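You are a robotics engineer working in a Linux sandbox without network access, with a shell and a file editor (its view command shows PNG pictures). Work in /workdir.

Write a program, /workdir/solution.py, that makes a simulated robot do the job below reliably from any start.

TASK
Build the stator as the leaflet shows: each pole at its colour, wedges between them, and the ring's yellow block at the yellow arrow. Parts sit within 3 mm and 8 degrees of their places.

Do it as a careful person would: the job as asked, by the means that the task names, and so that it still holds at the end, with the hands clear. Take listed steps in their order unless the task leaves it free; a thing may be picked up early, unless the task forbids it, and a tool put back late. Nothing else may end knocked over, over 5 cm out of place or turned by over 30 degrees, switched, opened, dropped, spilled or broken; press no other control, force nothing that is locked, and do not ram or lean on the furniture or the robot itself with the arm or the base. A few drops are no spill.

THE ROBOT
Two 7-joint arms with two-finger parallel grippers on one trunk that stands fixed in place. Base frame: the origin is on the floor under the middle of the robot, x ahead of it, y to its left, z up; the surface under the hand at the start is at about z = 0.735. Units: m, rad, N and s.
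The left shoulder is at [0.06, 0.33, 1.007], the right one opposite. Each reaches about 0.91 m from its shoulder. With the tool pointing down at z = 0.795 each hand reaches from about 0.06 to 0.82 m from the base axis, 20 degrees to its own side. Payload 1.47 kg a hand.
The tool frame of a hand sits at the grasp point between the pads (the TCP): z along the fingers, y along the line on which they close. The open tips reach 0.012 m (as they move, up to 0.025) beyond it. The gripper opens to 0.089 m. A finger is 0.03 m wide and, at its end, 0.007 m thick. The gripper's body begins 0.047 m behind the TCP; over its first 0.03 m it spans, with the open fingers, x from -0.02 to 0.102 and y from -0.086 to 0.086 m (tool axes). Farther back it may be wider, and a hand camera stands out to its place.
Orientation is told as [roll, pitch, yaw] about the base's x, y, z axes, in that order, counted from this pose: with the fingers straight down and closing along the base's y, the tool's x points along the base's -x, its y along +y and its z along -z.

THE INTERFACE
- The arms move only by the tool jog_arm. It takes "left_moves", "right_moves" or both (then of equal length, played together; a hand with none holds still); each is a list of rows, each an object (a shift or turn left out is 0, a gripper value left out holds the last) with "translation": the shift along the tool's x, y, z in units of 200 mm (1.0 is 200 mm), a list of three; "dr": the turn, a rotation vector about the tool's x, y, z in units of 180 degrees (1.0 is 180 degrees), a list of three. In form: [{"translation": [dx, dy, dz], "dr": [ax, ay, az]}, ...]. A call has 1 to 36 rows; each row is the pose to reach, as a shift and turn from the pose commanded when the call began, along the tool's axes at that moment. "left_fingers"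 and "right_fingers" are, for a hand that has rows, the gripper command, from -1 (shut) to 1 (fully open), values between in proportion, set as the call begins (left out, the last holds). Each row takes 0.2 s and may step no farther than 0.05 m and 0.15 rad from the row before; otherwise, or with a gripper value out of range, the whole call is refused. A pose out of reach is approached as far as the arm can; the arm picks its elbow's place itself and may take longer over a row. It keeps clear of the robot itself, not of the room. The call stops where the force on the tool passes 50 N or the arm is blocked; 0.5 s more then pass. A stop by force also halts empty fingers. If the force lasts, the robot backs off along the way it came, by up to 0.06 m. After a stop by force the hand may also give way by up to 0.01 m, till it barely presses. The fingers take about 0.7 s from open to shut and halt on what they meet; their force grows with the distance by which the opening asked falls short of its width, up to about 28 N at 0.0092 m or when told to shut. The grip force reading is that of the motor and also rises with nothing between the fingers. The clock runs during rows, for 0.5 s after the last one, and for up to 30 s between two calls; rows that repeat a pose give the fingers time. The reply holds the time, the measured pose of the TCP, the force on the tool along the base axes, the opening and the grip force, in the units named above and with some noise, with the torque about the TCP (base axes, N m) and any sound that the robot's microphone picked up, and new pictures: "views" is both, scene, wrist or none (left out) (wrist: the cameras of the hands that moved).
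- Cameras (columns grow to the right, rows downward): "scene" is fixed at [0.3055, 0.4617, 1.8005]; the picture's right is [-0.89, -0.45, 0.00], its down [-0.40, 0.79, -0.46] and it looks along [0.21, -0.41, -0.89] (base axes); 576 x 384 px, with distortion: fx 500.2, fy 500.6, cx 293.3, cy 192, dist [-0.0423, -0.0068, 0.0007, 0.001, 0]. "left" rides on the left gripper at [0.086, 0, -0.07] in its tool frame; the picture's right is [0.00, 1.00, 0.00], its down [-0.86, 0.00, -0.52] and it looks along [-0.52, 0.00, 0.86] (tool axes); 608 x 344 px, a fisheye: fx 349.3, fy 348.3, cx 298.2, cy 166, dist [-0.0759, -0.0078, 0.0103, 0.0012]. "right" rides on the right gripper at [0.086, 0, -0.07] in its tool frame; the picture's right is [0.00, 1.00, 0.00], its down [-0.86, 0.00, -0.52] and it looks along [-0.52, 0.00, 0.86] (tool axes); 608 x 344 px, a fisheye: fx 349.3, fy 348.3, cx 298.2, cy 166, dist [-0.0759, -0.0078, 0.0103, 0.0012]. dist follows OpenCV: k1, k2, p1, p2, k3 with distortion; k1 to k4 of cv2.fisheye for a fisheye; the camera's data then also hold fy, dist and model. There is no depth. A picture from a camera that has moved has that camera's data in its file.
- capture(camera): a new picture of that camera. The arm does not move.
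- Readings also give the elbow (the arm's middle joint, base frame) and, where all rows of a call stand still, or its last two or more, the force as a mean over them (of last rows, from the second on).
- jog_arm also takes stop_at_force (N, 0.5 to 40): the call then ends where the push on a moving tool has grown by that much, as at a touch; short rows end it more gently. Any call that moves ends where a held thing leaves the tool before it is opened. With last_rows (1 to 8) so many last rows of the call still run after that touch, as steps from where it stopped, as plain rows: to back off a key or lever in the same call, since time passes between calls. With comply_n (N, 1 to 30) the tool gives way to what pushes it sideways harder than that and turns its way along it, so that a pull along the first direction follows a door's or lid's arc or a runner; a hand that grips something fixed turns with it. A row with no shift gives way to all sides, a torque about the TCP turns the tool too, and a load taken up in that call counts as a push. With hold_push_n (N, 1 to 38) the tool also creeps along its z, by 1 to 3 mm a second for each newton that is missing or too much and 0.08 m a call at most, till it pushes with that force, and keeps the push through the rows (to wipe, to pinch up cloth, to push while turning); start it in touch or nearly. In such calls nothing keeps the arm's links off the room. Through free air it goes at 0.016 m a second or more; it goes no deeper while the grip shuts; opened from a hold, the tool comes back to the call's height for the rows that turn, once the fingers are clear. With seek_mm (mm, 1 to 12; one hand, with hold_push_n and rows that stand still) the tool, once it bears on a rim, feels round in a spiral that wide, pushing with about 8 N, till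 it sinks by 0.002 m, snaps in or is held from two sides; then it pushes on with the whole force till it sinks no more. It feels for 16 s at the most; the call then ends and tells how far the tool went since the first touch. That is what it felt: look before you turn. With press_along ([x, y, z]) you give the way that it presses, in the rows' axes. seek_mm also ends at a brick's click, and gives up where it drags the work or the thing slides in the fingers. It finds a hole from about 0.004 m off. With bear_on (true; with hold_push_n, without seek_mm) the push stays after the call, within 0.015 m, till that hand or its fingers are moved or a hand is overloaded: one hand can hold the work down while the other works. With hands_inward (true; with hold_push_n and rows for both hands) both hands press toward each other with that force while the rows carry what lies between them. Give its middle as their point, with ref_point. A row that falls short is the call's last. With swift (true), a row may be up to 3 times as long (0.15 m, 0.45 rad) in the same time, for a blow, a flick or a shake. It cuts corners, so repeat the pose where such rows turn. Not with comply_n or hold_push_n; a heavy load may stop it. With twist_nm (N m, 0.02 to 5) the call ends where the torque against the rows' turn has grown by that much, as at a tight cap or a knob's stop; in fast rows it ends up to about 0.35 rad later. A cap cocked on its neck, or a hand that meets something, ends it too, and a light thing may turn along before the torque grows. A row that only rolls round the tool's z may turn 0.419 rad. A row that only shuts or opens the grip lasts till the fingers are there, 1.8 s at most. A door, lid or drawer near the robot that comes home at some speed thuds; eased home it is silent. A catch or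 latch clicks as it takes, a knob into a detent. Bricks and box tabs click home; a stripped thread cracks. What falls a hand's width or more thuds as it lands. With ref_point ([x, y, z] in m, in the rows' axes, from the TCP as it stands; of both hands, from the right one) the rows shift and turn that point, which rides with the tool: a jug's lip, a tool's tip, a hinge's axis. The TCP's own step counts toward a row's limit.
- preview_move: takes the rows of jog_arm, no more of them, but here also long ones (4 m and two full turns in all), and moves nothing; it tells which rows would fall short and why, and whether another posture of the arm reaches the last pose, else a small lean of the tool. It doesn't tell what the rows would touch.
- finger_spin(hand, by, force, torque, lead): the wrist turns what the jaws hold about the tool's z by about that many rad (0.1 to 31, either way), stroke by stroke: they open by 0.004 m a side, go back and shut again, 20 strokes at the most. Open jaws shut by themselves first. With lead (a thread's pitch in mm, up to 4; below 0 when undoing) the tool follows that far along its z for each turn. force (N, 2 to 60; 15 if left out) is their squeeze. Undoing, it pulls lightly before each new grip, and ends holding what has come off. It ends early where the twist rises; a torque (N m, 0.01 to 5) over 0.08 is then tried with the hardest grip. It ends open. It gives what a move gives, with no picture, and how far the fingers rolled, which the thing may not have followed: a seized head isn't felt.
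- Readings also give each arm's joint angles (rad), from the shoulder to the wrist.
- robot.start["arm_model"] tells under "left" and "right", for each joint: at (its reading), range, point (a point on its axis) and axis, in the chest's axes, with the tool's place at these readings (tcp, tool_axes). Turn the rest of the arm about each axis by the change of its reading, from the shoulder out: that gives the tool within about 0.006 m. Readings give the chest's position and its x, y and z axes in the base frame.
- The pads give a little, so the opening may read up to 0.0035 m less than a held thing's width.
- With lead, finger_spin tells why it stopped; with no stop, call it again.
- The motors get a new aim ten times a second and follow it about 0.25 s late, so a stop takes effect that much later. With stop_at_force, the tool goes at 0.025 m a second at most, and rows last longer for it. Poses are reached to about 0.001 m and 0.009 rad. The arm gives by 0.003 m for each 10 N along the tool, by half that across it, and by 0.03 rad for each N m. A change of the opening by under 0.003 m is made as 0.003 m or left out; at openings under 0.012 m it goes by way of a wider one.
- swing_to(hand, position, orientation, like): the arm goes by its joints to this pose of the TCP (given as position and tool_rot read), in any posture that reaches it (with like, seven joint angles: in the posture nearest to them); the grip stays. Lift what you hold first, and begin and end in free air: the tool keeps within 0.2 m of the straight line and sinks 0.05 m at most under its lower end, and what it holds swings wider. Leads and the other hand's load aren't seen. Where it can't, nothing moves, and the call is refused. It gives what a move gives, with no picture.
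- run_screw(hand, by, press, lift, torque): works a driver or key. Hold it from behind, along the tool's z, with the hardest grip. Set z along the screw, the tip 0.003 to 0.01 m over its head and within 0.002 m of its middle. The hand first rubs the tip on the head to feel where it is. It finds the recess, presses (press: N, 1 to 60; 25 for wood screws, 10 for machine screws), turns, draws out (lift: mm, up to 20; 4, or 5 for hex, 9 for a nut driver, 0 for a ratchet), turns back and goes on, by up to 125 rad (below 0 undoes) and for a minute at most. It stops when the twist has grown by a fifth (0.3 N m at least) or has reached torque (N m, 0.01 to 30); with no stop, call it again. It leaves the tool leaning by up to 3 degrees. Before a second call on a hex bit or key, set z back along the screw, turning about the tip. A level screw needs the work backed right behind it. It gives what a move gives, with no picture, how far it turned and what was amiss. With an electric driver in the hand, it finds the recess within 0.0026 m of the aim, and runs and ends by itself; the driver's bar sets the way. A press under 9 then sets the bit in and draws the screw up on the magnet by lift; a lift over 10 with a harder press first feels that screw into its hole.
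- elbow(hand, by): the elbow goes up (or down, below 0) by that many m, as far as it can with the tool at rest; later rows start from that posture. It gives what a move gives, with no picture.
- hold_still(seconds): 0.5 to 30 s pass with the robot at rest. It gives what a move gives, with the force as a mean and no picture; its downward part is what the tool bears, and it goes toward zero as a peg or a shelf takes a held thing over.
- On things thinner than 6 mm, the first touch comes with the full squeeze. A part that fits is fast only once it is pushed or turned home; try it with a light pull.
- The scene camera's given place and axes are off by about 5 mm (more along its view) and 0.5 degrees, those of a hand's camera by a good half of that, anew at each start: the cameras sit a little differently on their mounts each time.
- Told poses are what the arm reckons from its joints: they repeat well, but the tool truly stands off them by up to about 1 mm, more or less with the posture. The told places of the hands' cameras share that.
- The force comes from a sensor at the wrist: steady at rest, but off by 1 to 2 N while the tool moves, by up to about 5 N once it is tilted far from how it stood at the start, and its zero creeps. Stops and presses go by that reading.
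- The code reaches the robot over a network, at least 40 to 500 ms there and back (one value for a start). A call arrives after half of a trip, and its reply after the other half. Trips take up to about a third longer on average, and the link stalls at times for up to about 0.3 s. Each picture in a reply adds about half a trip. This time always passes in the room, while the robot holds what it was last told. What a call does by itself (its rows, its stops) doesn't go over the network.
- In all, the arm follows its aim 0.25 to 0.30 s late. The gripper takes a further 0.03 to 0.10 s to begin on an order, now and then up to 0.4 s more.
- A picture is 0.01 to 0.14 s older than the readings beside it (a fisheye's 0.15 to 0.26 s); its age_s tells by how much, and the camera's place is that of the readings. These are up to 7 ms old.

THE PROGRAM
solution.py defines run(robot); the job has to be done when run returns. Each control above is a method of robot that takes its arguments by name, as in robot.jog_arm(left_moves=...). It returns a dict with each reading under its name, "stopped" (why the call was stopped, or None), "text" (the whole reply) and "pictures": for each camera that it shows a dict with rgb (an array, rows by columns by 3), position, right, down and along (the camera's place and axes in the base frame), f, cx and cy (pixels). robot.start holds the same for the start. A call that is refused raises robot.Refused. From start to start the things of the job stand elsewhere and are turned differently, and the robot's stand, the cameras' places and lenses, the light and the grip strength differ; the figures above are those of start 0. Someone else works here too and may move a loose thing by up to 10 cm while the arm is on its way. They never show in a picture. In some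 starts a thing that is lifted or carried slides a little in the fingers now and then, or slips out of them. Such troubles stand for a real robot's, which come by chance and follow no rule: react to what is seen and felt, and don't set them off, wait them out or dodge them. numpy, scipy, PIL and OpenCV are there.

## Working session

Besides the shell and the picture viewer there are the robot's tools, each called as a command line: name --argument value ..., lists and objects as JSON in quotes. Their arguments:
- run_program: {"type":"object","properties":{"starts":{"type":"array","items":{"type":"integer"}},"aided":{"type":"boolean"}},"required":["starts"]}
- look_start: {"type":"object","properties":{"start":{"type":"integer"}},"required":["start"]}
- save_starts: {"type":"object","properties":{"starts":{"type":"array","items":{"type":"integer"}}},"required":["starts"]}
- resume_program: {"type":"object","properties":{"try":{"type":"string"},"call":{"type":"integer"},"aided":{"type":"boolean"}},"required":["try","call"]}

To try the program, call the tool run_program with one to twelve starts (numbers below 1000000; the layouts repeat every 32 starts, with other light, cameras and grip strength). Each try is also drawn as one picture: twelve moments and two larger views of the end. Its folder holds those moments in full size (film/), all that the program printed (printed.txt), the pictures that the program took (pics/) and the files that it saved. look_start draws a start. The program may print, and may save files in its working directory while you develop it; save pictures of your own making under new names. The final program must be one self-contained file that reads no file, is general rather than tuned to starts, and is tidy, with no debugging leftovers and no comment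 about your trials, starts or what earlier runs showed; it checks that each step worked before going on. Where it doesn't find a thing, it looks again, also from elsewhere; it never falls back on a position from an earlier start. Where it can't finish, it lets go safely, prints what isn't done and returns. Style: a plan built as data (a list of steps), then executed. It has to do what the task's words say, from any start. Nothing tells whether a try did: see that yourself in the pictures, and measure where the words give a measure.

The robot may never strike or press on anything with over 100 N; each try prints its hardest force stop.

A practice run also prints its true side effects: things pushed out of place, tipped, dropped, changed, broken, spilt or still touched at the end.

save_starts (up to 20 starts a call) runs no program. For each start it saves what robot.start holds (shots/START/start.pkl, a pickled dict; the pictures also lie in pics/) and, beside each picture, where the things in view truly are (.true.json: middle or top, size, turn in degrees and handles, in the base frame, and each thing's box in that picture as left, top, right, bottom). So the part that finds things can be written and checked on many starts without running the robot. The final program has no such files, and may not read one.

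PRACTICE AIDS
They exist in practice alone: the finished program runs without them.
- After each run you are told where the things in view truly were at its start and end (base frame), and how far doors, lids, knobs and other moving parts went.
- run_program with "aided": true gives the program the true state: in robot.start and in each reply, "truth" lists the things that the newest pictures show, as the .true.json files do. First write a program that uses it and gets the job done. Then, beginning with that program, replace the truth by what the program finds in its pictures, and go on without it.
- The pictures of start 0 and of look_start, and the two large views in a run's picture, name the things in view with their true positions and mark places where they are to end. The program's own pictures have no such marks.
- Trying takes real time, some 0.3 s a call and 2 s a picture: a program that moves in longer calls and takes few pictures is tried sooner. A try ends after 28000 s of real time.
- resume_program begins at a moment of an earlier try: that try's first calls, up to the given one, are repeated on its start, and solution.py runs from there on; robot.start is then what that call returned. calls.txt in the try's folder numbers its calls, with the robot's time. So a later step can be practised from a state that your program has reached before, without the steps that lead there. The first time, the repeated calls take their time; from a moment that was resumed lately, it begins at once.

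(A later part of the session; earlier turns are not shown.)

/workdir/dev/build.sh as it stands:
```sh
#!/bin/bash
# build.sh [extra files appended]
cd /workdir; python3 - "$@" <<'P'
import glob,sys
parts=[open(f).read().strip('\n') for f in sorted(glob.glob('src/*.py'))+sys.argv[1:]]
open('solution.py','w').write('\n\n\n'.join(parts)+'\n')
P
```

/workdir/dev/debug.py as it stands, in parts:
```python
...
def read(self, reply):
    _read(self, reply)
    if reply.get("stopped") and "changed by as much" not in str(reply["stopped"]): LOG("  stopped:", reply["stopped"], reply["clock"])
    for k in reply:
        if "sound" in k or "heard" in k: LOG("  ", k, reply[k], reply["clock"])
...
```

```bash
cd /workdir && cat src/50_hand.py src/60_route.py
```

```text
# ---------------------------------------------------------------- moving

DOWN = np.diag([-1.0, 1.0, -1.0])
ARM_LENGTH = 0.649  # shoulder to wrist centre, stretched
WRIST_BEHIND, WRIST_ASIDE = 0.247, 0.076  # where the wrist centre lies from the TCP
CLEAR_Z = BOARD_Z + YOKE_FLOOR + PIN_TOP + 10 * MM
SWING_SINK = 0.05


def between(start, end, share):
    """The pose that lies this share of the straight way from start to end."""
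    step = inv(start) @ end
    return start @ frame(step[:3, 3] * share, turn_of(step) * share)


def rows(way, stride):
    """Evenly spaced poses along a way, without its first."""
    steps = [inv(a) @ b for a, b in zip(way, way[1:])]
    length = np.cumsum([0.0] + [max(norm(step[:3, 3]) / stride, norm(turn_of(step)) / 0.13, 1e-6) for step in steps])
    places = np.interp(ticks(0.0, length[-1], 1.0)[1:], length, np.arange(len(way)))
    legs = np.minimum(places.astype(int), len(steps) - 1)
    return [between(way[leg], way[leg + 1], at - leg) for leg, at in zip(legs, places)]


def heading_of(tool):
    """The way that the camera's side of the hand faces, taken from the closing line."""
    return np.arctan2(tool[1, 1], tool[0, 1]) + np.pi / 2


class Hand:
    """One arm with its gripper and its camera."""

    def __init__(self, robot, side):
        self.robot, self.side = robot, side
        self.outward = 1.0 if side == "left" else -1.0
        self.shoulder = np.add(robot.start["chest position"], (0.06, 0.33 * self.outward, 0.0))
        self.read(robot.start)
        self.aim = self.pose
        picture = robot.start["pictures"][side]
        axes = Rotation.from_matrix(np.array([picture["right"], picture["down"], picture["along"]], float).T)
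        self.camera = inv(self.pose) @ frame(picture["position"], axes.as_rotvec())
        self.calibrated = False
        self.load = None  # the part in the fingers
        self.held = None  # its pose in the tool frame

    def read(self, reply):
        self.pose = frame(reply[f"{self.side}_position"])
        self.pose[:3, :3] = Rotation.from_euler("xyz", reply[f"{self.side}_tool_rot"]).as_matrix() @ DOWN
        self.force = np.array(reply.get(f"{self.side}_mean force", reply[f"{self.side}_contact_force"]))
        self.opening = reply[f"{self.side}_opening"]
        self.joints = np.array(reply[f"{self.side}_joint angles"])
        self.reply = reply

    def reach(self, tools):
        """For tool poses: the arm's spare length, and the wrist's turn from the middle of its range."""
        back = tools[..., :3, 3] - WRIST_BEHIND * tools[..., :3, 2] - self.shoulder
        x, y, z = np.moveaxis(np.einsum("...i,...ij->...j", back, tools[..., :3, :3]), -1, 0)
        return ARM_LENGTH - np.hypot(np.hypot(x, y) - WRIST_ASIDE, z), np.arctan2(y, x)

    def within_reach(self, tool, spare):
        """The pose, drawn toward the shoulder as far as is needed to leave some spare length."""
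        for _ in range(3):
            tool = shifted(tool, unit((self.shoulder - tool[:3, 3]) * (1, 1, 0)) * max(0.0, spare - self.reach(tool)[0]))
        return tool

    def play(self, poses, opening=None, **options):
        """Go through the poses, one a row. False if the arm was stopped or fell short."""
        for first in range(0, len(poses), 20):
            batch = poses[first:first + 20]
            steps = [inv(self.aim) @ pose for pose in batch]
            options[f"{self.side}_moves"] = [{"translation": (step[:3, 3] / 0.2).tolist(),
                                              "dr": (turn_of(step) / np.pi).tolist()} for step in steps]
            if opening is not None:
                options[f"{self.side}_fingers"] = float(np.clip(2 * opening / FULL_OPENING - 1, -1, 1))
            self.read(self.robot.jog_arm(**options))
            miss = inv(batch[-1]) @ self.pose
            arrived = not self.reply["stopped"] and norm(miss[:3, 3]) < 5 * MM and norm(turn_of(miss)) < 0.04
            self.aim = batch[-1] if arrived else self.aim_after_stop([self.aim, *batch])
            self.mind_load()
            if not arrived:
                return False
        return True

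    def mind_load(self):
        if self.load and (self.opening < 5 * MM or "left the tool" in (self.reply["stopped"] or "")):
            name, self.load, self.aim = self.load.kind.name, None, self.pose
            raise Setback(f"the {name} slipped out of the fingers")

    def aim_after_stop(self, way):
        """A stop leaves the commanded pose on the way, as far along as the tool got."""
        poses = [between(a, b, share) for a, b in zip(way, way[1:])
                 for share in ticks(0, 1, 0.2 * MM / (norm(a[:3, 3] - b[:3, 3]) + 0.2 * MM))]
        nearest = min(poses, key=lambda pose: norm(pose[:3, 3] - self.pose[:3, 3]))
        miss = inv(nearest) @ self.pose
        return nearest if norm(miss[:3, 3]) < 2 * MM and norm(turn_of(miss)) < 0.02 else self.pose

    def move(self, tool, stride=0.03):
        """Go straight to a pose."""
        return self.play(rows([self.aim, tool], stride))

    def feel(self, way, force):
        """Go slowly along the poses till something pushes back. True if nothing did."""
        return self.play([row for start, end in zip([self.aim, *way], way) for row in rows([start, end], 5 * MM)],
                         stop_at_force=force)

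    def crossing(self, start, end):
        """Poses from start to end that stay in reach and turn the wrist within its range."""
        wrist = self.outward * self.joints[6]
        wrist_turn = self.reach(end)[1] - wrist - wrap(self.reach(start)[1] - wrist)
        turn = wrist_turn + wrap(heading_of(end) - heading_of(start) - wrist_turn)
        spare = min(0.02, self.reach(start)[0], self.reach(end)[0])
        way = []
        for share in np.linspace(0.0, 1.0, 41):
            pose = yawed(turn * share) @ between(start, yawed(-turn) @ end, share)
            pose[:3, 3] = start[:3, 3] + (end[:3, 3] - start[:3, 3]) * share
            way.append(self.within_reach(pose, spare))
        return way

    def lowest(self, tool=None):
        """The level of the lowest point of the hand and its load."""
        points = hand_corners(self.opening)
        if self.load:
            points = np.vstack([points, place(self.held, self.load.kind.shape.corners)])
        return place(self.aim if tool is None else tool, points)[:, 2].min()

    def above(self, tool, z):
        """The pose, raised so that the hand and its load are over the level z."""
        return raised(tool, max(0.0, z - self.lowest(tool)))

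    def rise(self, z):
        """Go straight up, as far as the arm reaches, till the hand and its load are over the level z."""
        tool = self.above(self.aim, z)
        if tool[2, 3] > self.aim[2, 3] + 1 * MM:
            self.move(self.within_reach(tool, 2 * MM))

    def carry(self, tool):
        """Rise, cross over everything on the board, and end above the pose."""
        self.rise(CLEAR_Z)
        if tilt_of(inv(self.aim) @ yawed(heading_of(self.aim) - heading_of(tool)) @ tool) > 0.4:
            self.swing(tool)
        way = [self.above(pose, CLEAR_Z) for pose in self.crossing(self.aim, self.above(tool, CLEAR_Z))]
        if not self.play(rows([self.aim, *way], 0.03)):
            raise Setback(f"the {self.side} hand didn't get there ({self.reply['stopped'] or 'out of reach'})")

    def swing(self, tool):
        """Go by the joints to a pose, or high above it, and bring the arm into an easy posture."""
        self.rise(CLEAR_Z + SWING_SINK)
        tool = self.within_reach(self.above(tool, CLEAR_Z + SWING_SINK), 0.015)
        like = [-self.outward * self.bearing(tool[:3, 3]), 0.5, 0.0, 1.5, 0.0, 1.1, self.outward * self.reach(tool)[1]]
        angles = Rotation.from_matrix(tool[:3, :3] @ DOWN).as_euler("xyz")
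        try:
            self.read(self.robot.swing_to(hand=self.side, position=tool[:3, 3].tolist(), orientation=angles.tolist(),
                                          like=[float(angle) for angle in like]))
        except self.robot.Refused:
            self.play(rows([self.above(pose, CLEAR_Z) for pose in self.crossing(self.aim, tool)], 0.03))
        else:
            self.aim = self.pose if self.reply["stopped"] else tool
            self.mind_load()

    def set_fingers(self, opening):
        self.play([self.aim] * 2, opening)

    def look(self, opening=None):
        """A view taken at rest, if need be after setting the fingers."""
        still = 1 if opening is None or abs(opening - self.opening) < 2 * MM else 4
        self.play([self.aim] * still, opening, views="wrist")
        fingers = [(FINGER, pose) for pose in finger_poses(self.pose, self.opening)]
        return View(self.reply["pictures"][self.side], self.pose @ self.camera, fingers)

    def viewpoint(self, target, distance, heading, slant=0.0):
        """The tool pose whose camera looks at the target from the heading's side, slant off the vertical."""
        camera = yawed(heading, target) @ frame(turn=(0.0, slant, 0.0)) @ raised(np.eye(4), distance)
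        camera[:3, :3] = camera[:3, :3] @ np.array([[0.0, -1.0, 0.0], [-1.0, 0.0, 0.0], [0.0, 0.0, -1.0]])
        return self.within_reach(camera @ inv(self.camera), 0.02)

    def look_at(self, target, distance, turn=0.0):
        """A view from straight above the target, with the wrist turned from the middle of its range."""
        self.swing(self.viewpoint(target, distance, self.bearing(target) + turn))
        return self.look(FULL_OPENING)

    def park(self):
        self.swing(self.viewpoint(self.shoulder + (0.39, 0.17 * self.outward, -0.25), 0.38, 0.3 * self.outward, 0.3))

    def bearing(self, point):
        """The direction from the shoulder to a point."""
        return np.arctan2(point[1] - self.shoulder[1], point[0] - self.shoulder[0])
# ---------------------------------------------------------------- choosing hands and grips

JAW_MARGINS = (6 * MM, 3.5 * MM)  # gaps between pad and part with which the fingers come down, if there is room
RELEASE_MARGIN = 3 * MM
DETOUR = 6.0  # the cost of setting a part down on the way


@dataclass
class Move:
    """One pick and place: to the seat with this index, or, without one, to a pose on the board."""
    cost: float
    hand: Hand
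    part: Part
    grip: Grip
    target: np.ndarray
    seat: int | None = None


def backed_off(tool, distance):
    """The tool moved as nearly upward as it can without a shift along its closing line."""
    return shifted(tool, distance * unit(UP - tool[2, 1] * tool[:3, 1]))


class Room:
    """What the hands have to keep clear of."""

    def __init__(self, yoke, parts):
        self.yoke = yoke
        bodies = [(YOKE, yoke), (HANDLES, yoke), *(part.body for part in parts)]
        self.points = np.vstack([place(pose, shape.skin) for shape, pose in bodies])

    def admits(self, tool, opening):
        """Whether the hand can come down to this pose."""
        for shape, pose in [piece for back in (0.0, 0.02) for piece in hand_pieces(backed_off(tool, back), opening)]:
            margin = 0.8 * MM if shape is FINGER else 5 * MM
            corners = place(pose, shape.corners)
            x, _, z = place(inv(self.yoke), corners).T
            near = np.all((self.points > corners.min(0) - margin) & (self.points < corners.max(0) + margin), axis=1)
            if (np.any(corners[:, 2] < ground(self.yoke, corners) + margin) or np.any(x > LEAFLET_FOOT + LEAFLET_LEAN * z)
                    or np.any(shape.distance(place(inv(pose), self.points[near])) < margin)):
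                return False
        return True

    def opening_for(self, pose, grip):
        """The opening with which the fingers can come down on a part at this pose, or None."""
        return next((opening for opening in grip.width + 2 * np.array(JAW_MARGINS)
                     if self.admits(pose @ grip.tool, opening)), None)

    def stops(self, kind):
        """Poses at which a part could be set down on the board, and what their lack of room costs."""
        rests = [rest for rest in kind.rests if place(rest, kind.shape.corners)[:, 2].min() < 1 * MM]
        poses, costs = [], []
        for spot in place(self.yoke, list(product(ticks(-0.11, 0.11, 0.045), ticks(-0.34, 0.34, 0.045), [0.0]))):
            room = norm(self.points[:, :2] - spot[:2], axis=1).min() - kind.shape.radius
            for rest, yaw in product(rests, np.radians(range(0, 360, 30))) if room > 0.0 else ():
                poses.append(yawed(yaw, spot) @ shifted(rest, place(rest, kind.shape.middle) * (-1, -1, 0)))
                costs.append(DETOUR + 40.0 * max(0.0, 0.06 - room))
        return np.array(poses).reshape(-1, 4, 4), np.array(costs)


def strain(hands, kind, poses):
    """The cost, by pose, hand and grip, of holding a part there and of lifting it clear from there."""
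    heights = poses[:, 2, :].T
    lowest = (np.c_[kind.shape.corners, np.ones(len(kind.shape.corners))] @ heights).min(0)
    tools = poses[:, None] @ np.array([grip.tool for grip in kind.grips])
    corners = np.array([place(grip.tool, hand_corners(grip.width)) for grip in kind.grips])
    sound = ((corners @ heights[:3]).min(1) + heights[3] > lowest - 1 * MM).T
    sound &= (tools[..., 2, 2] < -0.4) & (abs(tools[..., 2, 1]) < 0.6)
    lifted = tools.copy()
    lifted[..., 2, 3] += (CLEAR_Z - lowest)[:, None]
    costs = []
    for hand in hands:
        spare, wrist = hand.reach(lifted)
        wrist = np.maximum(abs(wrist), abs(hand.reach(tools)[1]))
        cost = (np.maximum(0.0, 0.05 - spare) / 0.017) ** 2 + 2 * np.maximum(0.0, wrist - 2.0) ** 2 + abs(spare - 0.2)
        costs.append(np.where(sound & (spare > 5 * MM) & (spare < 0.3) & (wrist < 2.7), cost, np.inf))
    return np.stack(costs, axis=1) + [grip.cost for grip in kind.grips] + 4 * tools[:, None, :, 2, 1] ** 2


def best_move(hands, room, part, seat):
    """The cheapest first move that brings the part to the seat, directly or by way of stops, or None."""
    kind = part.kind
    goal = room.yoke @ raised(kind.seats[seat], kind.release)
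    pick, put = strain(hands, kind, np.array([part.pose, goal]))
    for index, grip in enumerate(kind.grips):
        if np.isfinite(pick[:, index]).any() and room.opening_for(part.pose, grip) is None:
            pick[:, index] = np.inf
        if not (grip.seating and room.admits(goal @ grip.tool, grip.width + 2 * RELEASE_MARGIN)):
            put[:, index] = np.inf
    hand, grip = np.unravel_index((pick + put).argmin(), pick.shape)
    best = Move((pick + put).min(), hands[hand], part, kind.grips[grip], goal, seat)
    if best.cost > DETOUR and np.isfinite(pick).any():
        stops, stay = room.stops(kind)
        there = strain(hands, kind, stops)
        onward = put
        for _ in range(2):
            onward = np.minimum(onward, (via := there + (stay + (there + onward).min(axis=(1, 2)))[:, None, None]).min(0))
        total = pick + via
        for stop, hand, grip in zip(*np.unravel_index(np.argsort(total, axis=None)[:200], total.shape)):
            move = Move(total[stop, hand, grip], hands[hand], part, kind.grips[grip], stops[stop])
            if move.cost < best.cost and room.opening_for(move.target, move.grip):
                best = move
    return best if np.isfinite(best.cost) else None


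def next_move(hands, yoke, parts, kind):
    """Share out the loose parts of a kind among its free seats, and give the move to begin with, or None."""
    loose = [part for part in parts if part.kind is kind and part.seat is None]
    seats = sorted(set(range(len(kind.seats))) - {part.seat for part in parts if part.kind is kind})
    moves, costs = {}, np.full((len(loose), len(seats)), 1e3)
    for row, part in enumerate(loose):
        room = Room(yoke, [other for other in parts if other is not part])
        part.pose = min((part.pose @ twin for twin in kind.twins),
                        key=lambda pose: (pose[:3, 2] @ (1.0, 0.0, -3.0)))
        for column, seat in enumerate(seats):
            if move := best_move(hands, room, part, seat):
                moves[row, column], costs[row, column] = move, move.cost
    chosen = [moves[pair] for pair in zip(*linear_sum_assignment(costs)) if pair in moves]
    return min(chosen, key=lambda move: move.cost + (move.hand is not hands[0]), default=None)
```

```bash
cd /workdir && cat src/70_work.py
```

```text
# ---------------------------------------------------------------- working

AS_GRIPPED = np.array([0.4 * MM, 0.4 * MM, 0.2 * MM, 0.004, 0.004, 0.008])  # how freely a part may move in a fit
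SLID = np.array([3 * MM, 0.6 * MM, 3 * MM, 0.012, 0.12, 0.012])
IN_SEAT = np.array([1 * MM, 1 * MM, 3 * MM, 0.02, 0.02, 0.03])
NUDGES = [(0.0, 0.0), (0.0, 0.0), (0.0, 0.7), (0.0, -0.7), (0.8, 0.0), (-0.8, 0.0)]  # mm, for each try at a seat
LOOKOUTS = [(0.62, 0.05), (0.5, 0.3), (0.5, -0.15), (0.75, 0.25), (0.35, 0.1)]  # for the left hand; mirrored for the right
STATIONS = [(-0.03, 0.19, 0.33), (-0.03, -0.19, 0.33), (0.0, 0.0, 0.26),  # over the board, in the yoke's frame
            *((x, y, 0.25) for y in (-0.14, -0.33, 0.14, 0.33) for x in (-0.15, 0.06))]


class Builder:
    """The robot's two hands and what it knows of the kit."""

    def __init__(self, robot):
        self.hands = [Hand(robot, side) for side in ("left", "right")]  # the one at work comes first
        self.yoke = None
        self.parts = []
        self.picked_at = None

    @property
    def hand(self):
        return self.hands[0]

    def others(self, part):
        return [other for other in self.parts if other is not part]

    def blockers(self, part):
        return [(YOKE, self.yoke), *(other.body for other in self.others(part))]

    def seated(self, kind):
        return count([part for part in self.parts if part.seat is not None], kind)

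    def switch_to(self, hand):
        """Give the room over the board to this hand."""
        if hand is not self.hand:
            self.hand.park()
            self.hands.reverse()
        if not hand.calibrated:
            self.calibrate()

    # ---- keeping track

    def search_yoke(self):
        self.hands[1].park()
        for _ in range(2):
            for x, y in LOOKOUTS:
                yoke = find_yoke(self.hand.look_at(np.array([x, y * self.hand.outward, BOARD_Z]), 0.4))
                if yoke is not None:
                    self.yoke = yoke
                    return self.calibrate()
            self.hand.park()
            self.hands.reverse()
        raise Setback("the yoke isn't to be seen")

    def calibrate(self):
        """Measure the working hand's camera, and with it the yoke."""
        hand, views, yokes = self.hand, [], []
        for turn in (-1.0, 0.0, 1.0, 0.5, -0.5):
            view = hand.look_at(self.yoke[:3, 3] + 0.03 * UP, 0.22, turn)
            yoke = find_yoke(view, [part.body for part in self.parts])
            if yoke is not None:
                views.append(view)
                yokes.append(yoke)
            if len(views) == 3:
                hand.camera, self.yoke = calibrate(views, yokes, hand.camera)
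                hand.calibrated = True
                return
        raise Setback(f"the {hand.side} camera doesn't get a good view of the yoke")

    def yoke_in(self, view, load=()):
        """The yoke's pose as this view shows it."""
        blockers = [*load, *(part.body for part in self.parts)]
        return view.fit(YOKE, self.yoke, YOKE_PLAY, blockers, raised(self.yoke, YOKE_RIM))

    def take_stock(self, view, effort):
        """Update the loose parts from a view: refine those it shows, forget those gone, add missing ones."""
        for part in [part for part in self.parts if part.seat is None]:
            if well_seen(view, part, self.blockers(part)):
                sureness, part.pose = refine(view, part.kind, part.pose, self.blockers(part))
                if sureness < SURE:
                    self.parts.remove(part)
        for level in range(effort + 1):
            self.parts += find_parts(view, self.yoke, self.parts, level)

    def missing(self):
        return [kind.name for kind in KINDS if count(self.parts, kind) < len(kind.seats)]

    def look_over(self, spot, height):
        """A view of a spot from above, by a hand that reaches there."""
        if norm((spot - self.hand.shoulder)[:2]) > max(0.72, norm((spot - self.hands[1].shoulder)[:2])):
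            self.switch_to(self.hands[1])
        return self.hand.look_at(np.array([*spot[:2], BOARD_Z]), height)

    def survey(self):
        """Look over the board from more and more places till all parts are accounted for."""
        views = []
        for x, y, height in STATIONS:
            if not self.missing():
                return
            views.append(self.look_over(place(self.yoke, (x, y, 0.0)), height))
            self.take_stock(views[-1], 0)
            if len(views) >= 2:
                for effort, view in product((1, 2), views if len(views) == 2 else views[-1:]):
                    self.parts += find_parts(view, self.yoke, self.parts, effort)

    # ---- picking up and setting down

    def sight(self, move):
        """Bring the hand over the part and see that it is still where the move expects it."""
        hand, part, grip = move.hand, move.part, move.grip
        expected = part.pose
        if grip.seating and tilt_of(part.pose) < 0.2:
            hand.swing(part.pose @ grip.tool)
            view = hand.look(grip.width + 2 * JAW_MARGINS[0])
        else:
            view = hand.look_at(part.middle, 0.2)
        sureness, part.pose = refine(view, part.kind, part.pose, self.blockers(part))
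        LOG("  sight", sureness, (inv(expected) @ part.pose)[:3, 3] / MM, turn_of(inv(expected) @ part.pose) * 1000)
        if sureness < 0.35:
            self.parts.remove(part)
            raise Setback(f"the {part.kind.name} is no longer where it was")

    def pick(self, move):
        hand, part, grip = move.hand, move.part, move.grip
        self.switch_to(hand)
        self.sight(move)
        opening = Room(self.yoke, self.others(part)).opening_for(part.pose, grip)
        if opening is None:
            raise Setback(f"there is no room for the fingers at the {part.kind.name}")
        tool = part.pose @ grip.tool
        if abs(hand.opening - opening) > 1.5 * MM:
            hand.set_fingers(opening)
        if norm(turn_of(inv(hand.aim) @ tool)) > 0.3:
            hand.swing(tool)
        hand.carry(backed_off(tool, 0.04))
        if not hand.feel([backed_off(tool, 0.04), tool] if not grip.seating else [tool], 4.0):
            raise Setback(f"the fingers met something on their way to the {part.kind.name}")
        hand.set_fingers(0.0)
        LOG("  gripped", hand.opening * 1000, grip.width * 1000, hand.force)
        if not (0.85 if grip.seating else 0.5) * grip.width < hand.opening < grip.width + 3 * MM:
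            raise Setback(f"the fingers missed the {part.kind.name}")
        self.parts.remove(part)
        self.picked_at = hand.aim
        held = inv(hand.pose) @ part.pose
        askew = held @ grip.tool
        hand.load, hand.held = part, frame((0.0, -askew[1, 3], 0.0), turn_of(askew) * (-1, 0, -1)) @ held

    def measure(self, rolls=()):
        """Look at how the part sits in the fingers; gives the yoke's pose as the same picture shows it."""
        hand, kind = self.hand, self.hand.load.kind
        view = hand.look()
        pose = hand.pose @ hand.held
        pads = hand.pose @ frame((0.0, 0.0, tip_reach(hand.opening) - 5 * MM))
        slid = [view.fit(kind.shape, raised(pads @ frame(turn=(0.0, swing, 0.0)) @ inv(pads) @ pose, -slide), SLID, (),
                         pads, WIDE[1:]) for slide, swing in product((0.0, 4 * MM, 8 * MM), (0.0, -0.15, 0.15))]
        rolled = [view.fit(kind.shape, pose @ yawed(roll), FREE, (), pads, WIDE) for roll in rolls]
        sureness, pose = best_fit(view, kind, view.fit(kind.shape, pose, AS_GRIPPED, (), pads), slid + rolled, ())
        LOG("  in hand", sureness)
        if sureness < 0.3:
            raise Setback(f"the {kind.name} doesn't sit in the fingers as it should")
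        hand.held = inv(hand.pose) @ pose
        return self.yoke_in(view, [(kind.shape, pose)])

    def let_go(self):
        """Open a little and rise; the part is taken to stay as it was held."""
        hand = self.hand
        part, hand.load = hand.load, None
        part.pose = hand.pose @ hand.held
        self.parts.append(part)
        hand.set_fingers(hand.opening + 2 * RELEASE_MARGIN)
        hand.move(backed_off(hand.aim, 0.02), 0.01)
        hand.rise(CLEAR_Z)
        return part

    def set_down(self, target):
        """Set the held part down on the board with the target's tilt, whichever way it has rolled in the fingers."""
        hand, shape = self.hand, self.hand.load.kind.shape
        hand.carry(target @ inv(hand.held))
        self.measure(rolls=np.radians(range(-45, 46, 15)))
        tool = hand.aim
        if tilt_of(target) < 0.1:
            upright = Rotation.align_vectors([UP], [(tool @ hand.held)[:3, 2]])[0].as_rotvec()
            tool = frame(tool[:3, 3], upright) @ frame(-tool[:3, 3]) @ tool
        tool = raised(tool, target[2, 3] + place(target, shape.corners)[:, 2].min() - target[2, 3]
                      - place(tool @ hand.held, shape.corners)[:, 2].min())
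        hand.move(raised(tool, 15 * MM), 0.02)
        hand.feel([raised(tool, -3 * MM)], 1.5)
        LOG("  set down", (hand.pose - tool)[:3, 3] / MM, hand.force)
        self.let_go()

    # ---- seating

    def insert(self, seat):
        """Lower the held part into its seat by feel; where it lands on an edge, look and try again."""
        hand, kind = self.hand, self.hand.load.kind
        hand.carry(self.yoke @ kind.seats[seat] @ inv(hand.held))
        for nudge in NUDGES:
            goal = self.measure() @ kind.seats[seat]
            way = [goal @ frame(np.array([outward + nudge[0], nudge[1], up]) * MM) @ inv(hand.held)
                   for outward, up in kind.way_in]
            hand.feel([hand.above(way[0], hand.lowest()), *way], 5.0)
            rel = inv(goal) @ hand.pose @ hand.held
            LOG("  down", rel[:3, 3] / MM, turn_of(rel) * 1000, "F", goal[:3, :3].T @ hand.force, bool(hand.reply["stopped"]), "spare", hand.reach(hand.pose)[0] * 1000, hand.joints)
            height = (inv(goal) @ hand.pose @ hand.held)[2, 3]
            if height < kind.release + 2.5 * MM:
                return self.let_go()
            hand.move(raised(hand.aim, max(height, kind.way_in[0][1] * MM) - height + 4 * MM), 0.01)
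        raise Setback(f"the {kind.name} doesn't go in")

    def offset(self, view, part, seat):
        """The pose, in the seat's frame, at which the view shows the part, or None."""
        kind, blockers = part.kind, self.blockers(part)
        goal = self.yoke_in(view) @ kind.seats[seat]
        fits = [view.fit(kind.shape, raised(goal, height), IN_SEAT, blockers) for height in np.arange(0, 17, 4) * MM]
        sureness, pose = best_fit(view, kind, fits[0], fits[1:], blockers)
        LOG("  check", (inv(goal) @ pose)[:3, 3] / MM, turn_of(inv(goal) @ pose) * 1000, sureness)
        return inv(goal) @ pose if sureness > 0.3 else None

    def press(self, part):
        """Push a wedge home with the shut fingers."""
        hand = self.hand
        hand.set_fingers(0.0)
        top = place(part.pose, (1 * MM, 0.0, BLOCK_TOP))
        tips = place(hand.aim, np.vstack([place(pose, FINGER.corners) for pose in finger_poses(np.eye(4), 0.0)]))
        tool = shifted(hand.aim, top - tips[tips[:, 2] < tips[:, 2].min() + 0.3 * MM].mean(0))
        hand.carry(tool)
        hand.feel([raised(tool, self.yoke[2, 3] + YOKE_FLOOR - part.pose[2, 3] - 4 * MM)], 20.0)
        hand.rise(CLEAR_Z)

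    def confirm(self, part, seat):
        """See that the part has gone home; a wedge that stands high is pushed."""
        for pushes in range(3):
            part.pose = self.yoke @ part.kind.seats[seat]
            offset = self.offset(self.hand.look(), part, seat)
            if offset is None:
                self.parts.remove(part)
                raise Setback(f"the {part.kind.name} isn't in its seat")
            part.pose = part.pose @ offset
            if norm(place(offset, part.kind.shape.middle) - part.kind.shape.middle) < 2.3 * MM and norm(turn_of(offset)) < 0.1:
                part.seat = seat
                return
            if part.kind is not WEDGE or pushes == 2:
                raise Setback(f"the {part.kind.name} hasn't gone home")
            self.press(part)

    def fill(self, kind, number):
        """See to it that so many parts of a kind are seated."""
        for _ in range(4 * number):
            if self.seated(kind) >= number:
                return
            move = next_move(self.hands, self.yoke, self.parts, kind)
            if move is None:
                raise Setback(f"no {kind.name} is to be seen and reached")
            LOG("==", kind.name, move.hand.side, move.seat, round(move.cost, 1), "lean", np.degrees(np.arccos(-move.grip.tool[2, 2])), move.part.middle * 1000, "tilt", np.degrees(tilt_of(move.part.pose)), move.hand.reply["clock"])
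            self.pick(move)
            if move.seat is None:
                self.set_down(move.target)
            else:
                self.confirm(self.insert(move.seat), move.seat)
        if self.seated(kind) < number:
            raise Setback(f"the {kind.name} keeps being set down elsewhere")

    # ---- after a setback, and at the end

    def empty_hand(self):
        """Take a part that is still held back to where it came from, and get the hand clear."""
        hand = self.hand
        with suppress(Setback):
            if hand.load:
                hand.carry(self.picked_at)
        with suppress(Setback):
            if hand.load:
                hand.feel([raised(hand.aim, self.picked_at[2, 3] - hand.aim[2, 3] - 2 * MM)], 2.0)
                self.let_go()
        if hand.opening < 5 * MM or hand.reply[f"{hand.side}_gripper_force"] > 10.0:
            hand.set_fingers(hand.opening + 2 * RELEASE_MARGIN)
        hand.rise(CLEAR_Z)

    def recover(self):
        """Look at what has happened where the hand was, and find all parts again."""
        spot = self.hand.pose[:3, 3]
        self.empty_hand()
        if self.yoke is not None and self.hand.calibrated:
            self.take_stock(self.look_over(spot, 0.3), 1)
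            self.survey()

    def withdraw(self):
        self.empty_hand()
        self.hand.set_fingers(FULL_OPENING)
        self.hand.park()


# ---------------------------------------------------------------- the plan

TRIES = 8
PLAN = [
    ("find the yoke", Builder.search_yoke),
    ("find the parts", Builder.survey),
    *((f"seat {kind.name} {number}", partial(Builder.fill, kind=kind, number=number))
      for kind in KINDS for number in range(1, len(kind.seats) + 1)),
]


def carry_out(builder, words, action):
    """Do one step, looking again after each setback. True if it worked."""
    for attempt in range(TRIES):
        try:
            if attempt:
                builder.recover()
            action(builder)
            return True
        except (Setback, builder.hand.robot.Refused) as setback:
            print(f"{words}: {setback}")
            LOG("!!", f"{words}: {setback}", builder.hand.pose[:3, 3] * 1000, builder.hand.reply["clock"])
    return False


def run(robot):
    builder = Builder(robot)
    left = list(PLAN)
    while left and carry_out(builder, *left[0]):
        left.pop(0)
    builder.withdraw()
    print("Not done: " + ", ".join(words for words, _ in left) if left else "The stator is built.")
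```

```bash
cd /workdir && dev/build.sh dev/debug.py && python3 -c "import ast;ast.parse(open('solution.py').read())"
```

```text
(no output)
```

run_program --starts '[0]'

```text
start 0: the program ran to its end; ended at 306 s after 141 calls; force stops 0; side effects: none; picture: runs/010_start0/film.png
truly, at the start (base frame, m): red wound pole middle [0.518, 0.215, 0.784], turned -90.0 degrees; green slot wedge middle [0.487, -0.1, 0.78], turned -90.0 degrees; white wound pole middle [0.607, 0.292, 0.784], turned 0.0 degrees; green slot wedge middle [0.487, -0.162, 0.78], turned -90.0 degrees; blue wound pole middle [0.515, 0.29, 0.784], turned 90.0 degrees; green slot wedge middle [0.487, -0.224, 0.78], turned -90.0 degrees; red wound pole middle [0.698, 0.215, 0.784], turned -90.0 degrees; green slot wedge middle [0.552, -0.1, 0.78], turned -90.0 degrees; white wound pole middle [0.698, 0.307, 0.784], turned -157.0 degrees; green slot wedge middle [0.552, -0.162, 0.78], turned -90.0 degrees; blue wound pole middle [0.622, 0.22, 0.784], turned 143.0 degrees; green slot wedge middle [0.552, -0.224, 0.78], turned -90.0 degrees; connection ring middle [0.672, -0.165, 0.767], turned -90.0 degrees; stator yoke middle [0.602, 0.05, 0.775], turned -90.0 degrees; stator kit board middle [0.602, 0.05, 0.757], turned -90.0 degrees
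truly, at the end (base frame, m): red wound pole middle [0.56, 0.026, 0.796], turned 120.0 degrees; green slot wedge middle [0.487, -0.1, 0.78], turned -90.0 degrees; white wound pole middle [0.589, 0.239, 0.763], turned -24.0 degrees; green slot wedge middle [0.487, -0.162, 0.78], turned -90.0 degrees; blue wound pole middle [0.515, 0.29, 0.784], turned 90.0 degrees; green slot wedge middle [0.487, -0.224, 0.78], turned -90.0 degrees; red wound pole middle [0.644, 0.074, 0.796], turned -60.0 degrees; green slot wedge middle [0.552, -0.1, 0.78], turned -90.0 degrees; white wound pole middle [0.602, 0.098, 0.796], turned 0.0 degrees; green slot wedge middle [0.552, -0.162, 0.78], turned -90.0 degrees; blue wound pole middle [0.624, 0.218, 0.784], turned 147.0 degrees; green slot wedge middle [0.552, -0.224, 0.78], turned -90.0 degrees; connection ring middle [0.672, -0.165, 0.767], turned -90.0 degrees
seat white pole 1: the white pole doesn't sit in the fingers as it should
seat white pole 1: the white pole doesn't sit in the fingers as it should
seat white pole 1: the white pole doesn't sit in the fingers as it should
seat white pole 1: the white pole slipped out of the fingers
seat white pole 2: no white pole is to be seen and reached
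seat white pole 2: no white pole is to be seen and reached
seat white pole 2: no white pole is to be seen and reached
seat white pole 2: no white pole is to be seen and reached
seat white pole 2: no white pole is to be seen and reached
seat white pole 2: no white pole is to be seen and reached
seat white pole 2: no white pole is to be seen and reached
seat white pole 2: no white pole is to be seen and reached
Not done: seat white pole 2, seat blue pole 1, seat blue pole 2, seat wedge 1, seat wedge 2, seat wedge 3, seat wedge 4, seat wedge 5, seat wedge 6, seat ring 1
```

```bash
cd /workdir && cat runs/010_start0/log.txt && cat dev/show.py
```

```text
  [v001] t=8.1
  [v002] t=12.0
  [v003] t=16.4
  [v004] t=20.1
  [v005] t=23.8
  stock 0 lost [] new 6 missing ['wedge', 'ring'] 2.08
  [v006] t=29.6
  stock 0 lost [] new [('wedge', [487, -161, 779], 0), ('wedge', [487, -100, 779], 0), ('wedge', [487, -223, 779], 0), ('wedge', [552, -223, 779], 0), ('wedge', [552, -99, 779], 0), ('wedge', [551, -162, 780], 1), ('ring', [672, -164, 766], 0)] missing [] 1.94
== red pole left 1 0.1 lean 0.0 [518.1 216.5 784.7] tilt 0.08 29.6
  [v007] t=36.5
  sight 0.75 [-0.2 -0.4  0. ] [ 1.9  1.2 -6.1]
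  gripped 18.1 18.0 [-0.1 -0.1  0.5]
  [v008] t=50.3
  in hand 0.64
  held moved [ 0.1 -0.  -0. ] [-1.   0.3 -1. ] yoke [0.  0.2 0.1] [-0.1  1.3  0.5] w 18.1
  down [-0.2  0.2  4.2] [0.3 0.7 4.5] F [-0.6  0.1  0.7] True spare 131.0 [ 0.3  0.5  0.3  1.7 -0.2  0.9 -1.9]
  [v009] t=59.6
  in hand 0.65
  held moved [ 1.5 -0.1  2.8] [ -2.5 -33.2   1.7] yoke [0.2 0.1 0.2] [-0.1  0.4 -0. ] w 18.1
  down [ 0.5 -0.2  1.5] [ 2.4 -0.9  1.4] F [-0.   0.1 -1.5] True spare 127.47 [ 0.2  0.6  0.3  1.7 -0.2  1.  -2. ]
  [v010] t=68.5
  check [-0.1 -0.1 -0.2] [-2.9  4.5  4.6] 0.74
== red pole left 0 0.3 lean 10.0 [697.7 216.4 784.6] tilt 0.1 68.5
  [v011] t=75.5
  sight 0.72 [ 0.1 -0.1 -0.1] [1.9 0.  7.3]
  gripped 18.1 18.0 [ 0.1 -0.3  0.7]
  [v012] t=85.6
  in hand 0.73
  held moved [-0.9 -0.   3.6] [ 2.1 -6.6  0. ] yoke [-0.1  0.3 -0.2] [ 1.5 -0.8  0.1] w 18.1
  down [-0.1 -0.4 -0.2] [-1.5  1.2  2.4] F [-0.5 -0.2  0.4] True spare 109.6 [ 0.4  0.6  0.   1.6 -0.2  0.9  1.1]
  [v013] t=95.7
  check [0.1 0.2 0.4] [ 9.  -2.5  1.2] 0.59
== white pole left 1 0.2 lean 0.0 [606.8 292.8 784.4] tilt 0.09 95.7
  [v014] t=103.0
  sight 0.72 [-0.2  0.6  0. ] [ 1.5  1.  -0.6]
  gripped 18.1 18.0 [ 0.1 -0.   0.5]
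  [v015] t=117.7
  in hand 0.22
!! seat white pole 1: the white pole doesn't sit in the fingers as it should [602.5   6.8 923.4] 117.7
  [v016] t=139.2
  stock 1 lost [] new [] missing [] 0.3
== white pole left 1 0.2 lean 0.0 [606.7 292.5 784.5] tilt 0.14 139.2
  [v017] t=145.1
  sight 0.71 [-0.5  0.3  0. ] [-1.   2.7  5.1]
  gripped 18.1 18.0 [0.4 0.1 0.6]
  [v018] t=160.1
  in hand 0.29
!! seat white pole 1: the white pole doesn't sit in the fingers as it should [602.4   7.4 923.2] 160.1
  [v019] t=181.6
  stock 1 lost [] new [] missing [] 0.32
== white pole left 1 0.2 lean 0.0 [606.3 292.5 784.7] tilt 0.3 181.6
  [v020] t=187.5
  sight 0.69 [-0.1 -0.3  0.1] [-2.2 -0.1 -0.9]
  gripped 18.1 18.0 [0.2 0.1 0.7]
  [v021] t=202.4
  in hand 0.26
!! seat white pole 1: the white pole doesn't sit in the fingers as it should [602.1   6.5 923.3] 202.4
  [v022] t=223.8
  stock 1 lost [] new [] missing [] 0.29
== white pole left 1 0.2 lean 0.0 [606.7 291.8 786.5] tilt 0.22 223.8
  [v023] t=229.7
  sight 0.72 [ 0.5 -0.2 -0.3] [-0.6  2.4  0.3]
  gripped 18.1 18.0 [0.2 0.1 0.6]
  stopped: stopped in row 4 (left hand): the held thing left the tool; the commanded pose is now the measured one 236.7
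!! seat white pole 1: the white pole slipped out of the fingers [606.6 288.2 923.4] 236.7
  [v024] t=243.1
  stock 1 lost [] new [('white pole', [589, 239, 764], 90)] missing [] 2.11
== white pole left 0 0.2 lean 0.0 [697.9 307.8 784.4] tilt 0.15 243.1
  [v025] t=250.5
  sight 0.43 [ 0.3  0.2 -0. ] [-0.3 -0.3  2.6]
  gripped 18.1 18.0 [0.1 0.  0.5]
  [v026] t=264.8
  in hand 0.48
  held moved [ 0.5 -0.1 -1.2] [-5.9  2.8  0.9] yoke [-0.4 -0.1 -0.2] [-1.6  1.2  0.8] w 18.1
  down [ 0.1 -0.3  1.3] [-0.8  0.9 -1.3] F [-0.1 -0.2 -1.4] True spare 127.07 [ 0.7  0.6 -0.3  1.7  0.2  0.9  1.8]
  [v027] t=275.9
  check [0.1 0.1 1.2] [ 6.2  2.2 -7.3] 0.56
!! seat white pole 2: no white pole is to be seen and reached [601.9  94.8 868.9] 275.9
  [v028] t=283.0
  stock 1 lost [] new [] missing [] 0.28
!! seat white pole 2: no white pole is to be seen and reached [564.4 109.2 940.2] 283.0
  [v029] t=285.9
  stock 1 lost [] new [] missing [] 0.35
!! seat white pole 2: no white pole is to be seen and reached [526.4 123.5 940.7] 285.9
  [v030] t=289.5
  stock 1 lost [] new [] missing [] 0.38
!! seat white pole 2: no white pole is to be seen and reached [488.7 137.8 940.9] 289.5
  [v031] t=292.4
  stock 1 lost [] new [] missing [] 0.32
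!! seat white pole 2: no white pole is to be seen and reached [450.7 152.2 940.7] 292.4
  [v032] t=295.1
  stock 1 lost [] new [] missing [] 0.22
!! seat white pole 2: no white pole is to be seen and reached [412.5 167.1 940.1] 295.1
  [v033] t=297.8
  stock 1 lost [] new [] missing [] 0.13
!! seat white pole 2: no white pole is to be seen and reached [374.3 182.3 940.8] 297.8
  [v034] t=301.9
  stock 1 lost [] new [] missing [] 0.1
!! seat white pole 2: no white pole is to be seen and reached [336.7 197.5 940.6] 301.9
exec(open('/workdir/dev/load.py').read())
import sys
def load(run,n):
    f=glob.glob(f'/workdir/runs/{run}/v{int(n):03d}_*.pkl')[0]; d=pickle.load(open(f,'rb'))
    v,tool,d=load_view(f,d['camera']); K={k.name:k for k in KINDS}
    parts=[Part(K[a],b,c) for a,b,c in d.get('parts',[])]
    return v,tool,d,parts,(K[d['kind']] if d['kind'] else None)
if __name__=='__main__':
    run=sys.argv[1]; sc=float(sys.argv[2]); ims=[]
    for n in sys.argv[3:]:
        raw=n.endswith('r'); v,tool,d,parts,kind=load(run,n.rstrip('r'))
        items=[p.body for p in parts]
        if kind:
            pose=v.fit(kind.shape,tool@d['held'],IN_GRIP,(),tool@frame((0,0,.02)),WIDE); items.append((kind.shape,pose))
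        if d.get('yoke') is not None: items.append((YOKE,v.fit(YOKE,d['yoke'],YOKE_PLAY,items,raised(d['yoke'],YOKE_RIM))))
        im=np.ascontiguousarray(overlay(v,[] if raw else items,sc=sc)); cv2.putText(im,n,(5,20),0,.7,(0,255,255),2); ims.append(im)
    c=max(1,int(1900//ims[0].shape[1])); c=min(c,len(ims))
    while len(ims)%c: ims.append(ims[0]*0)
    cv2.imwrite('/workdir/view/a.png',np.vstack([np.hstack(ims[i:i+c]) for i in range(0,len(ims),c)]))
```

View /workdir/runs/010_start0/film.png

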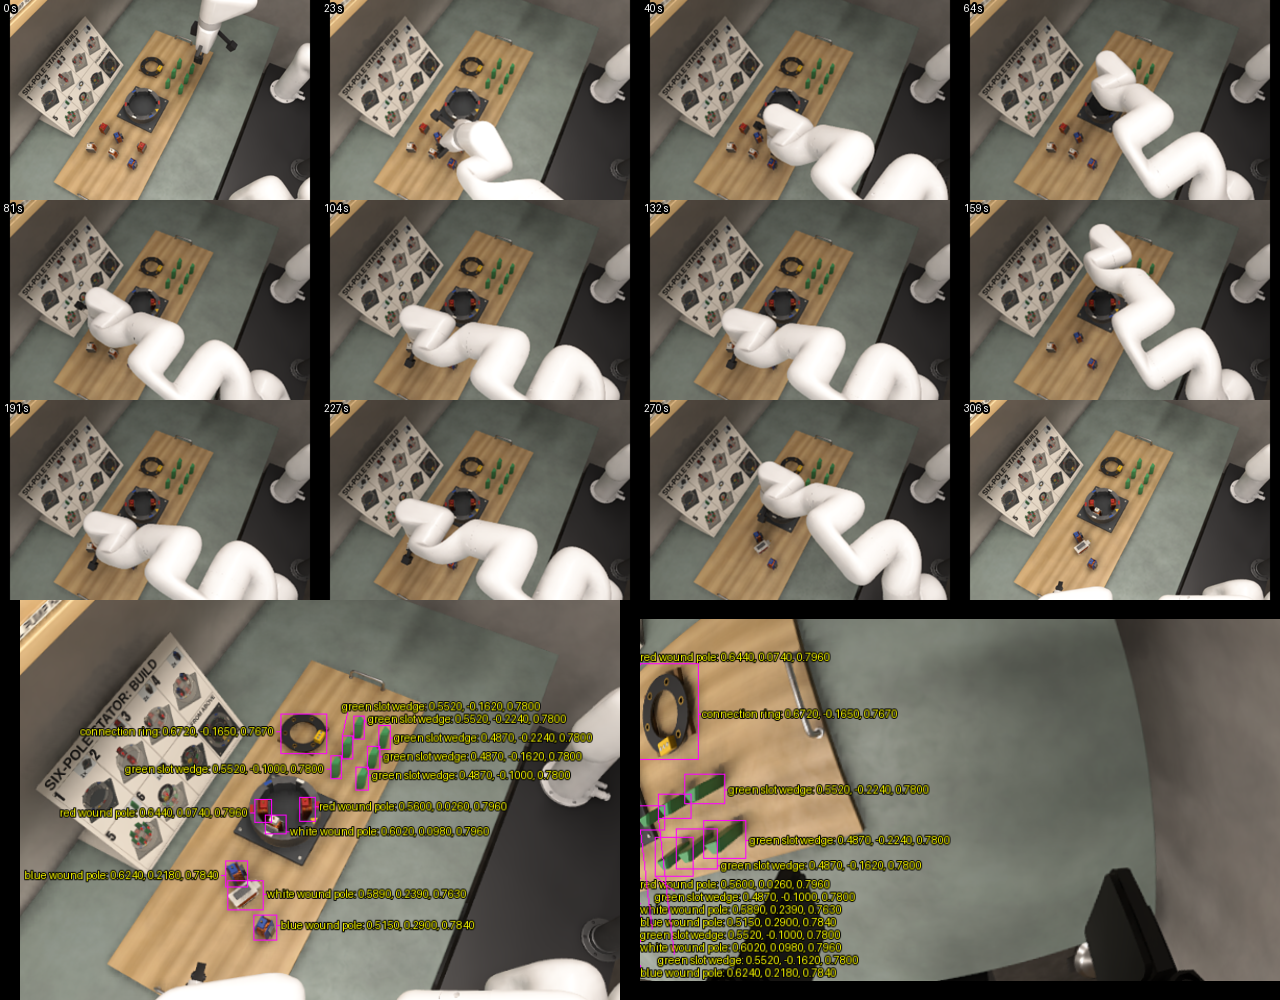

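```bash
cd /workdir && sed -i 's/IN_GRIP/AS_GRIPPED/' dev/show.py && cat dev/load.py && python3 dev/show.py 010_start0 1.5 15r 15 26r 26 24r 24
```

```text
import glob,pickle,time
def LOG(*a): pass
for f in sorted(glob.glob('/workdir/src/*.py')): exec(compile(open(f).read(),f,'exec'))
def truth_parts(truth):
    parts=[];yoke=None
    for t in truth:
        n=t['name']
        if 'yoke' in n: yoke=yawed(np.radians(t['yaw']+90),(t['centre'][0],t['centre'][1],BOARD_Z)); continue
        k=[k for k in KINDS if (k.name.split()[0] in n and 'pole' in n and 'pole' in k.name) or (k.name==n.split()[-1])]
        if k:
            parts.append(Part(k[0],yawed(np.radians(t['yaw']+90),(t['centre'][0],t['centre'][1],t['foot_top_z'][0]))))
    return yoke,parts
def overlay(v,items,sc=2,gm=0.8):
    im=cv2.resize((255*(v.rgb/255).clip(0,1)**gm).astype(np.uint8),None,fx=sc,fy=sc,interpolation=cv2.INTER_CUBIC)
    for k,(sh,T) in enumerate(items):
        i=sh.edges_shown(place(inv(T),v.eye)); P=place(T,sh.edge[i]); P=P[v.open_to(P,items[:k]+items[k+1:])]
        for u in v.project(P): cv2.circle(im,tuple(np.round(((u+.5)*sc-.5)*16).astype(int)),10,(0,255,255),-1,cv2.LINE_AA,4)
    return im[:,:,::-1]
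def reply_pose(d,side):
    p=frame(d[side+'_position']); p[:3,:3]=Rotation.from_euler('xyz',d[side+'_tool_rot']).as_matrix()@DOWN; return p
def told(picture):
    left,_,right=np.linalg.svd(np.array([picture["right"], picture["down"], picture["along"]], float).T)
    T=frame(picture['position']); T[:3,:3]=left@right; return T
def load_view(f,camera=None):
    d=pickle.load(open(f,'rb')); side=f[:-4].split('_')[-1]; tool=reply_pose(d,side); pic=d['pictures'][side]
    return View(pic,told(pic) if camera is None else tool@camera,[(FINGER,p) for p in finger_poses(tool,d[side+'_opening'])]),tool,d
PAL=np.array([(0,0,255),(0,110,230),(255,60,0),(0,200,0),(0,255,255),(255,255,255),(90,90,90),(50,80,100),(130,180,210),(0,0,0)],np.uint8)
```

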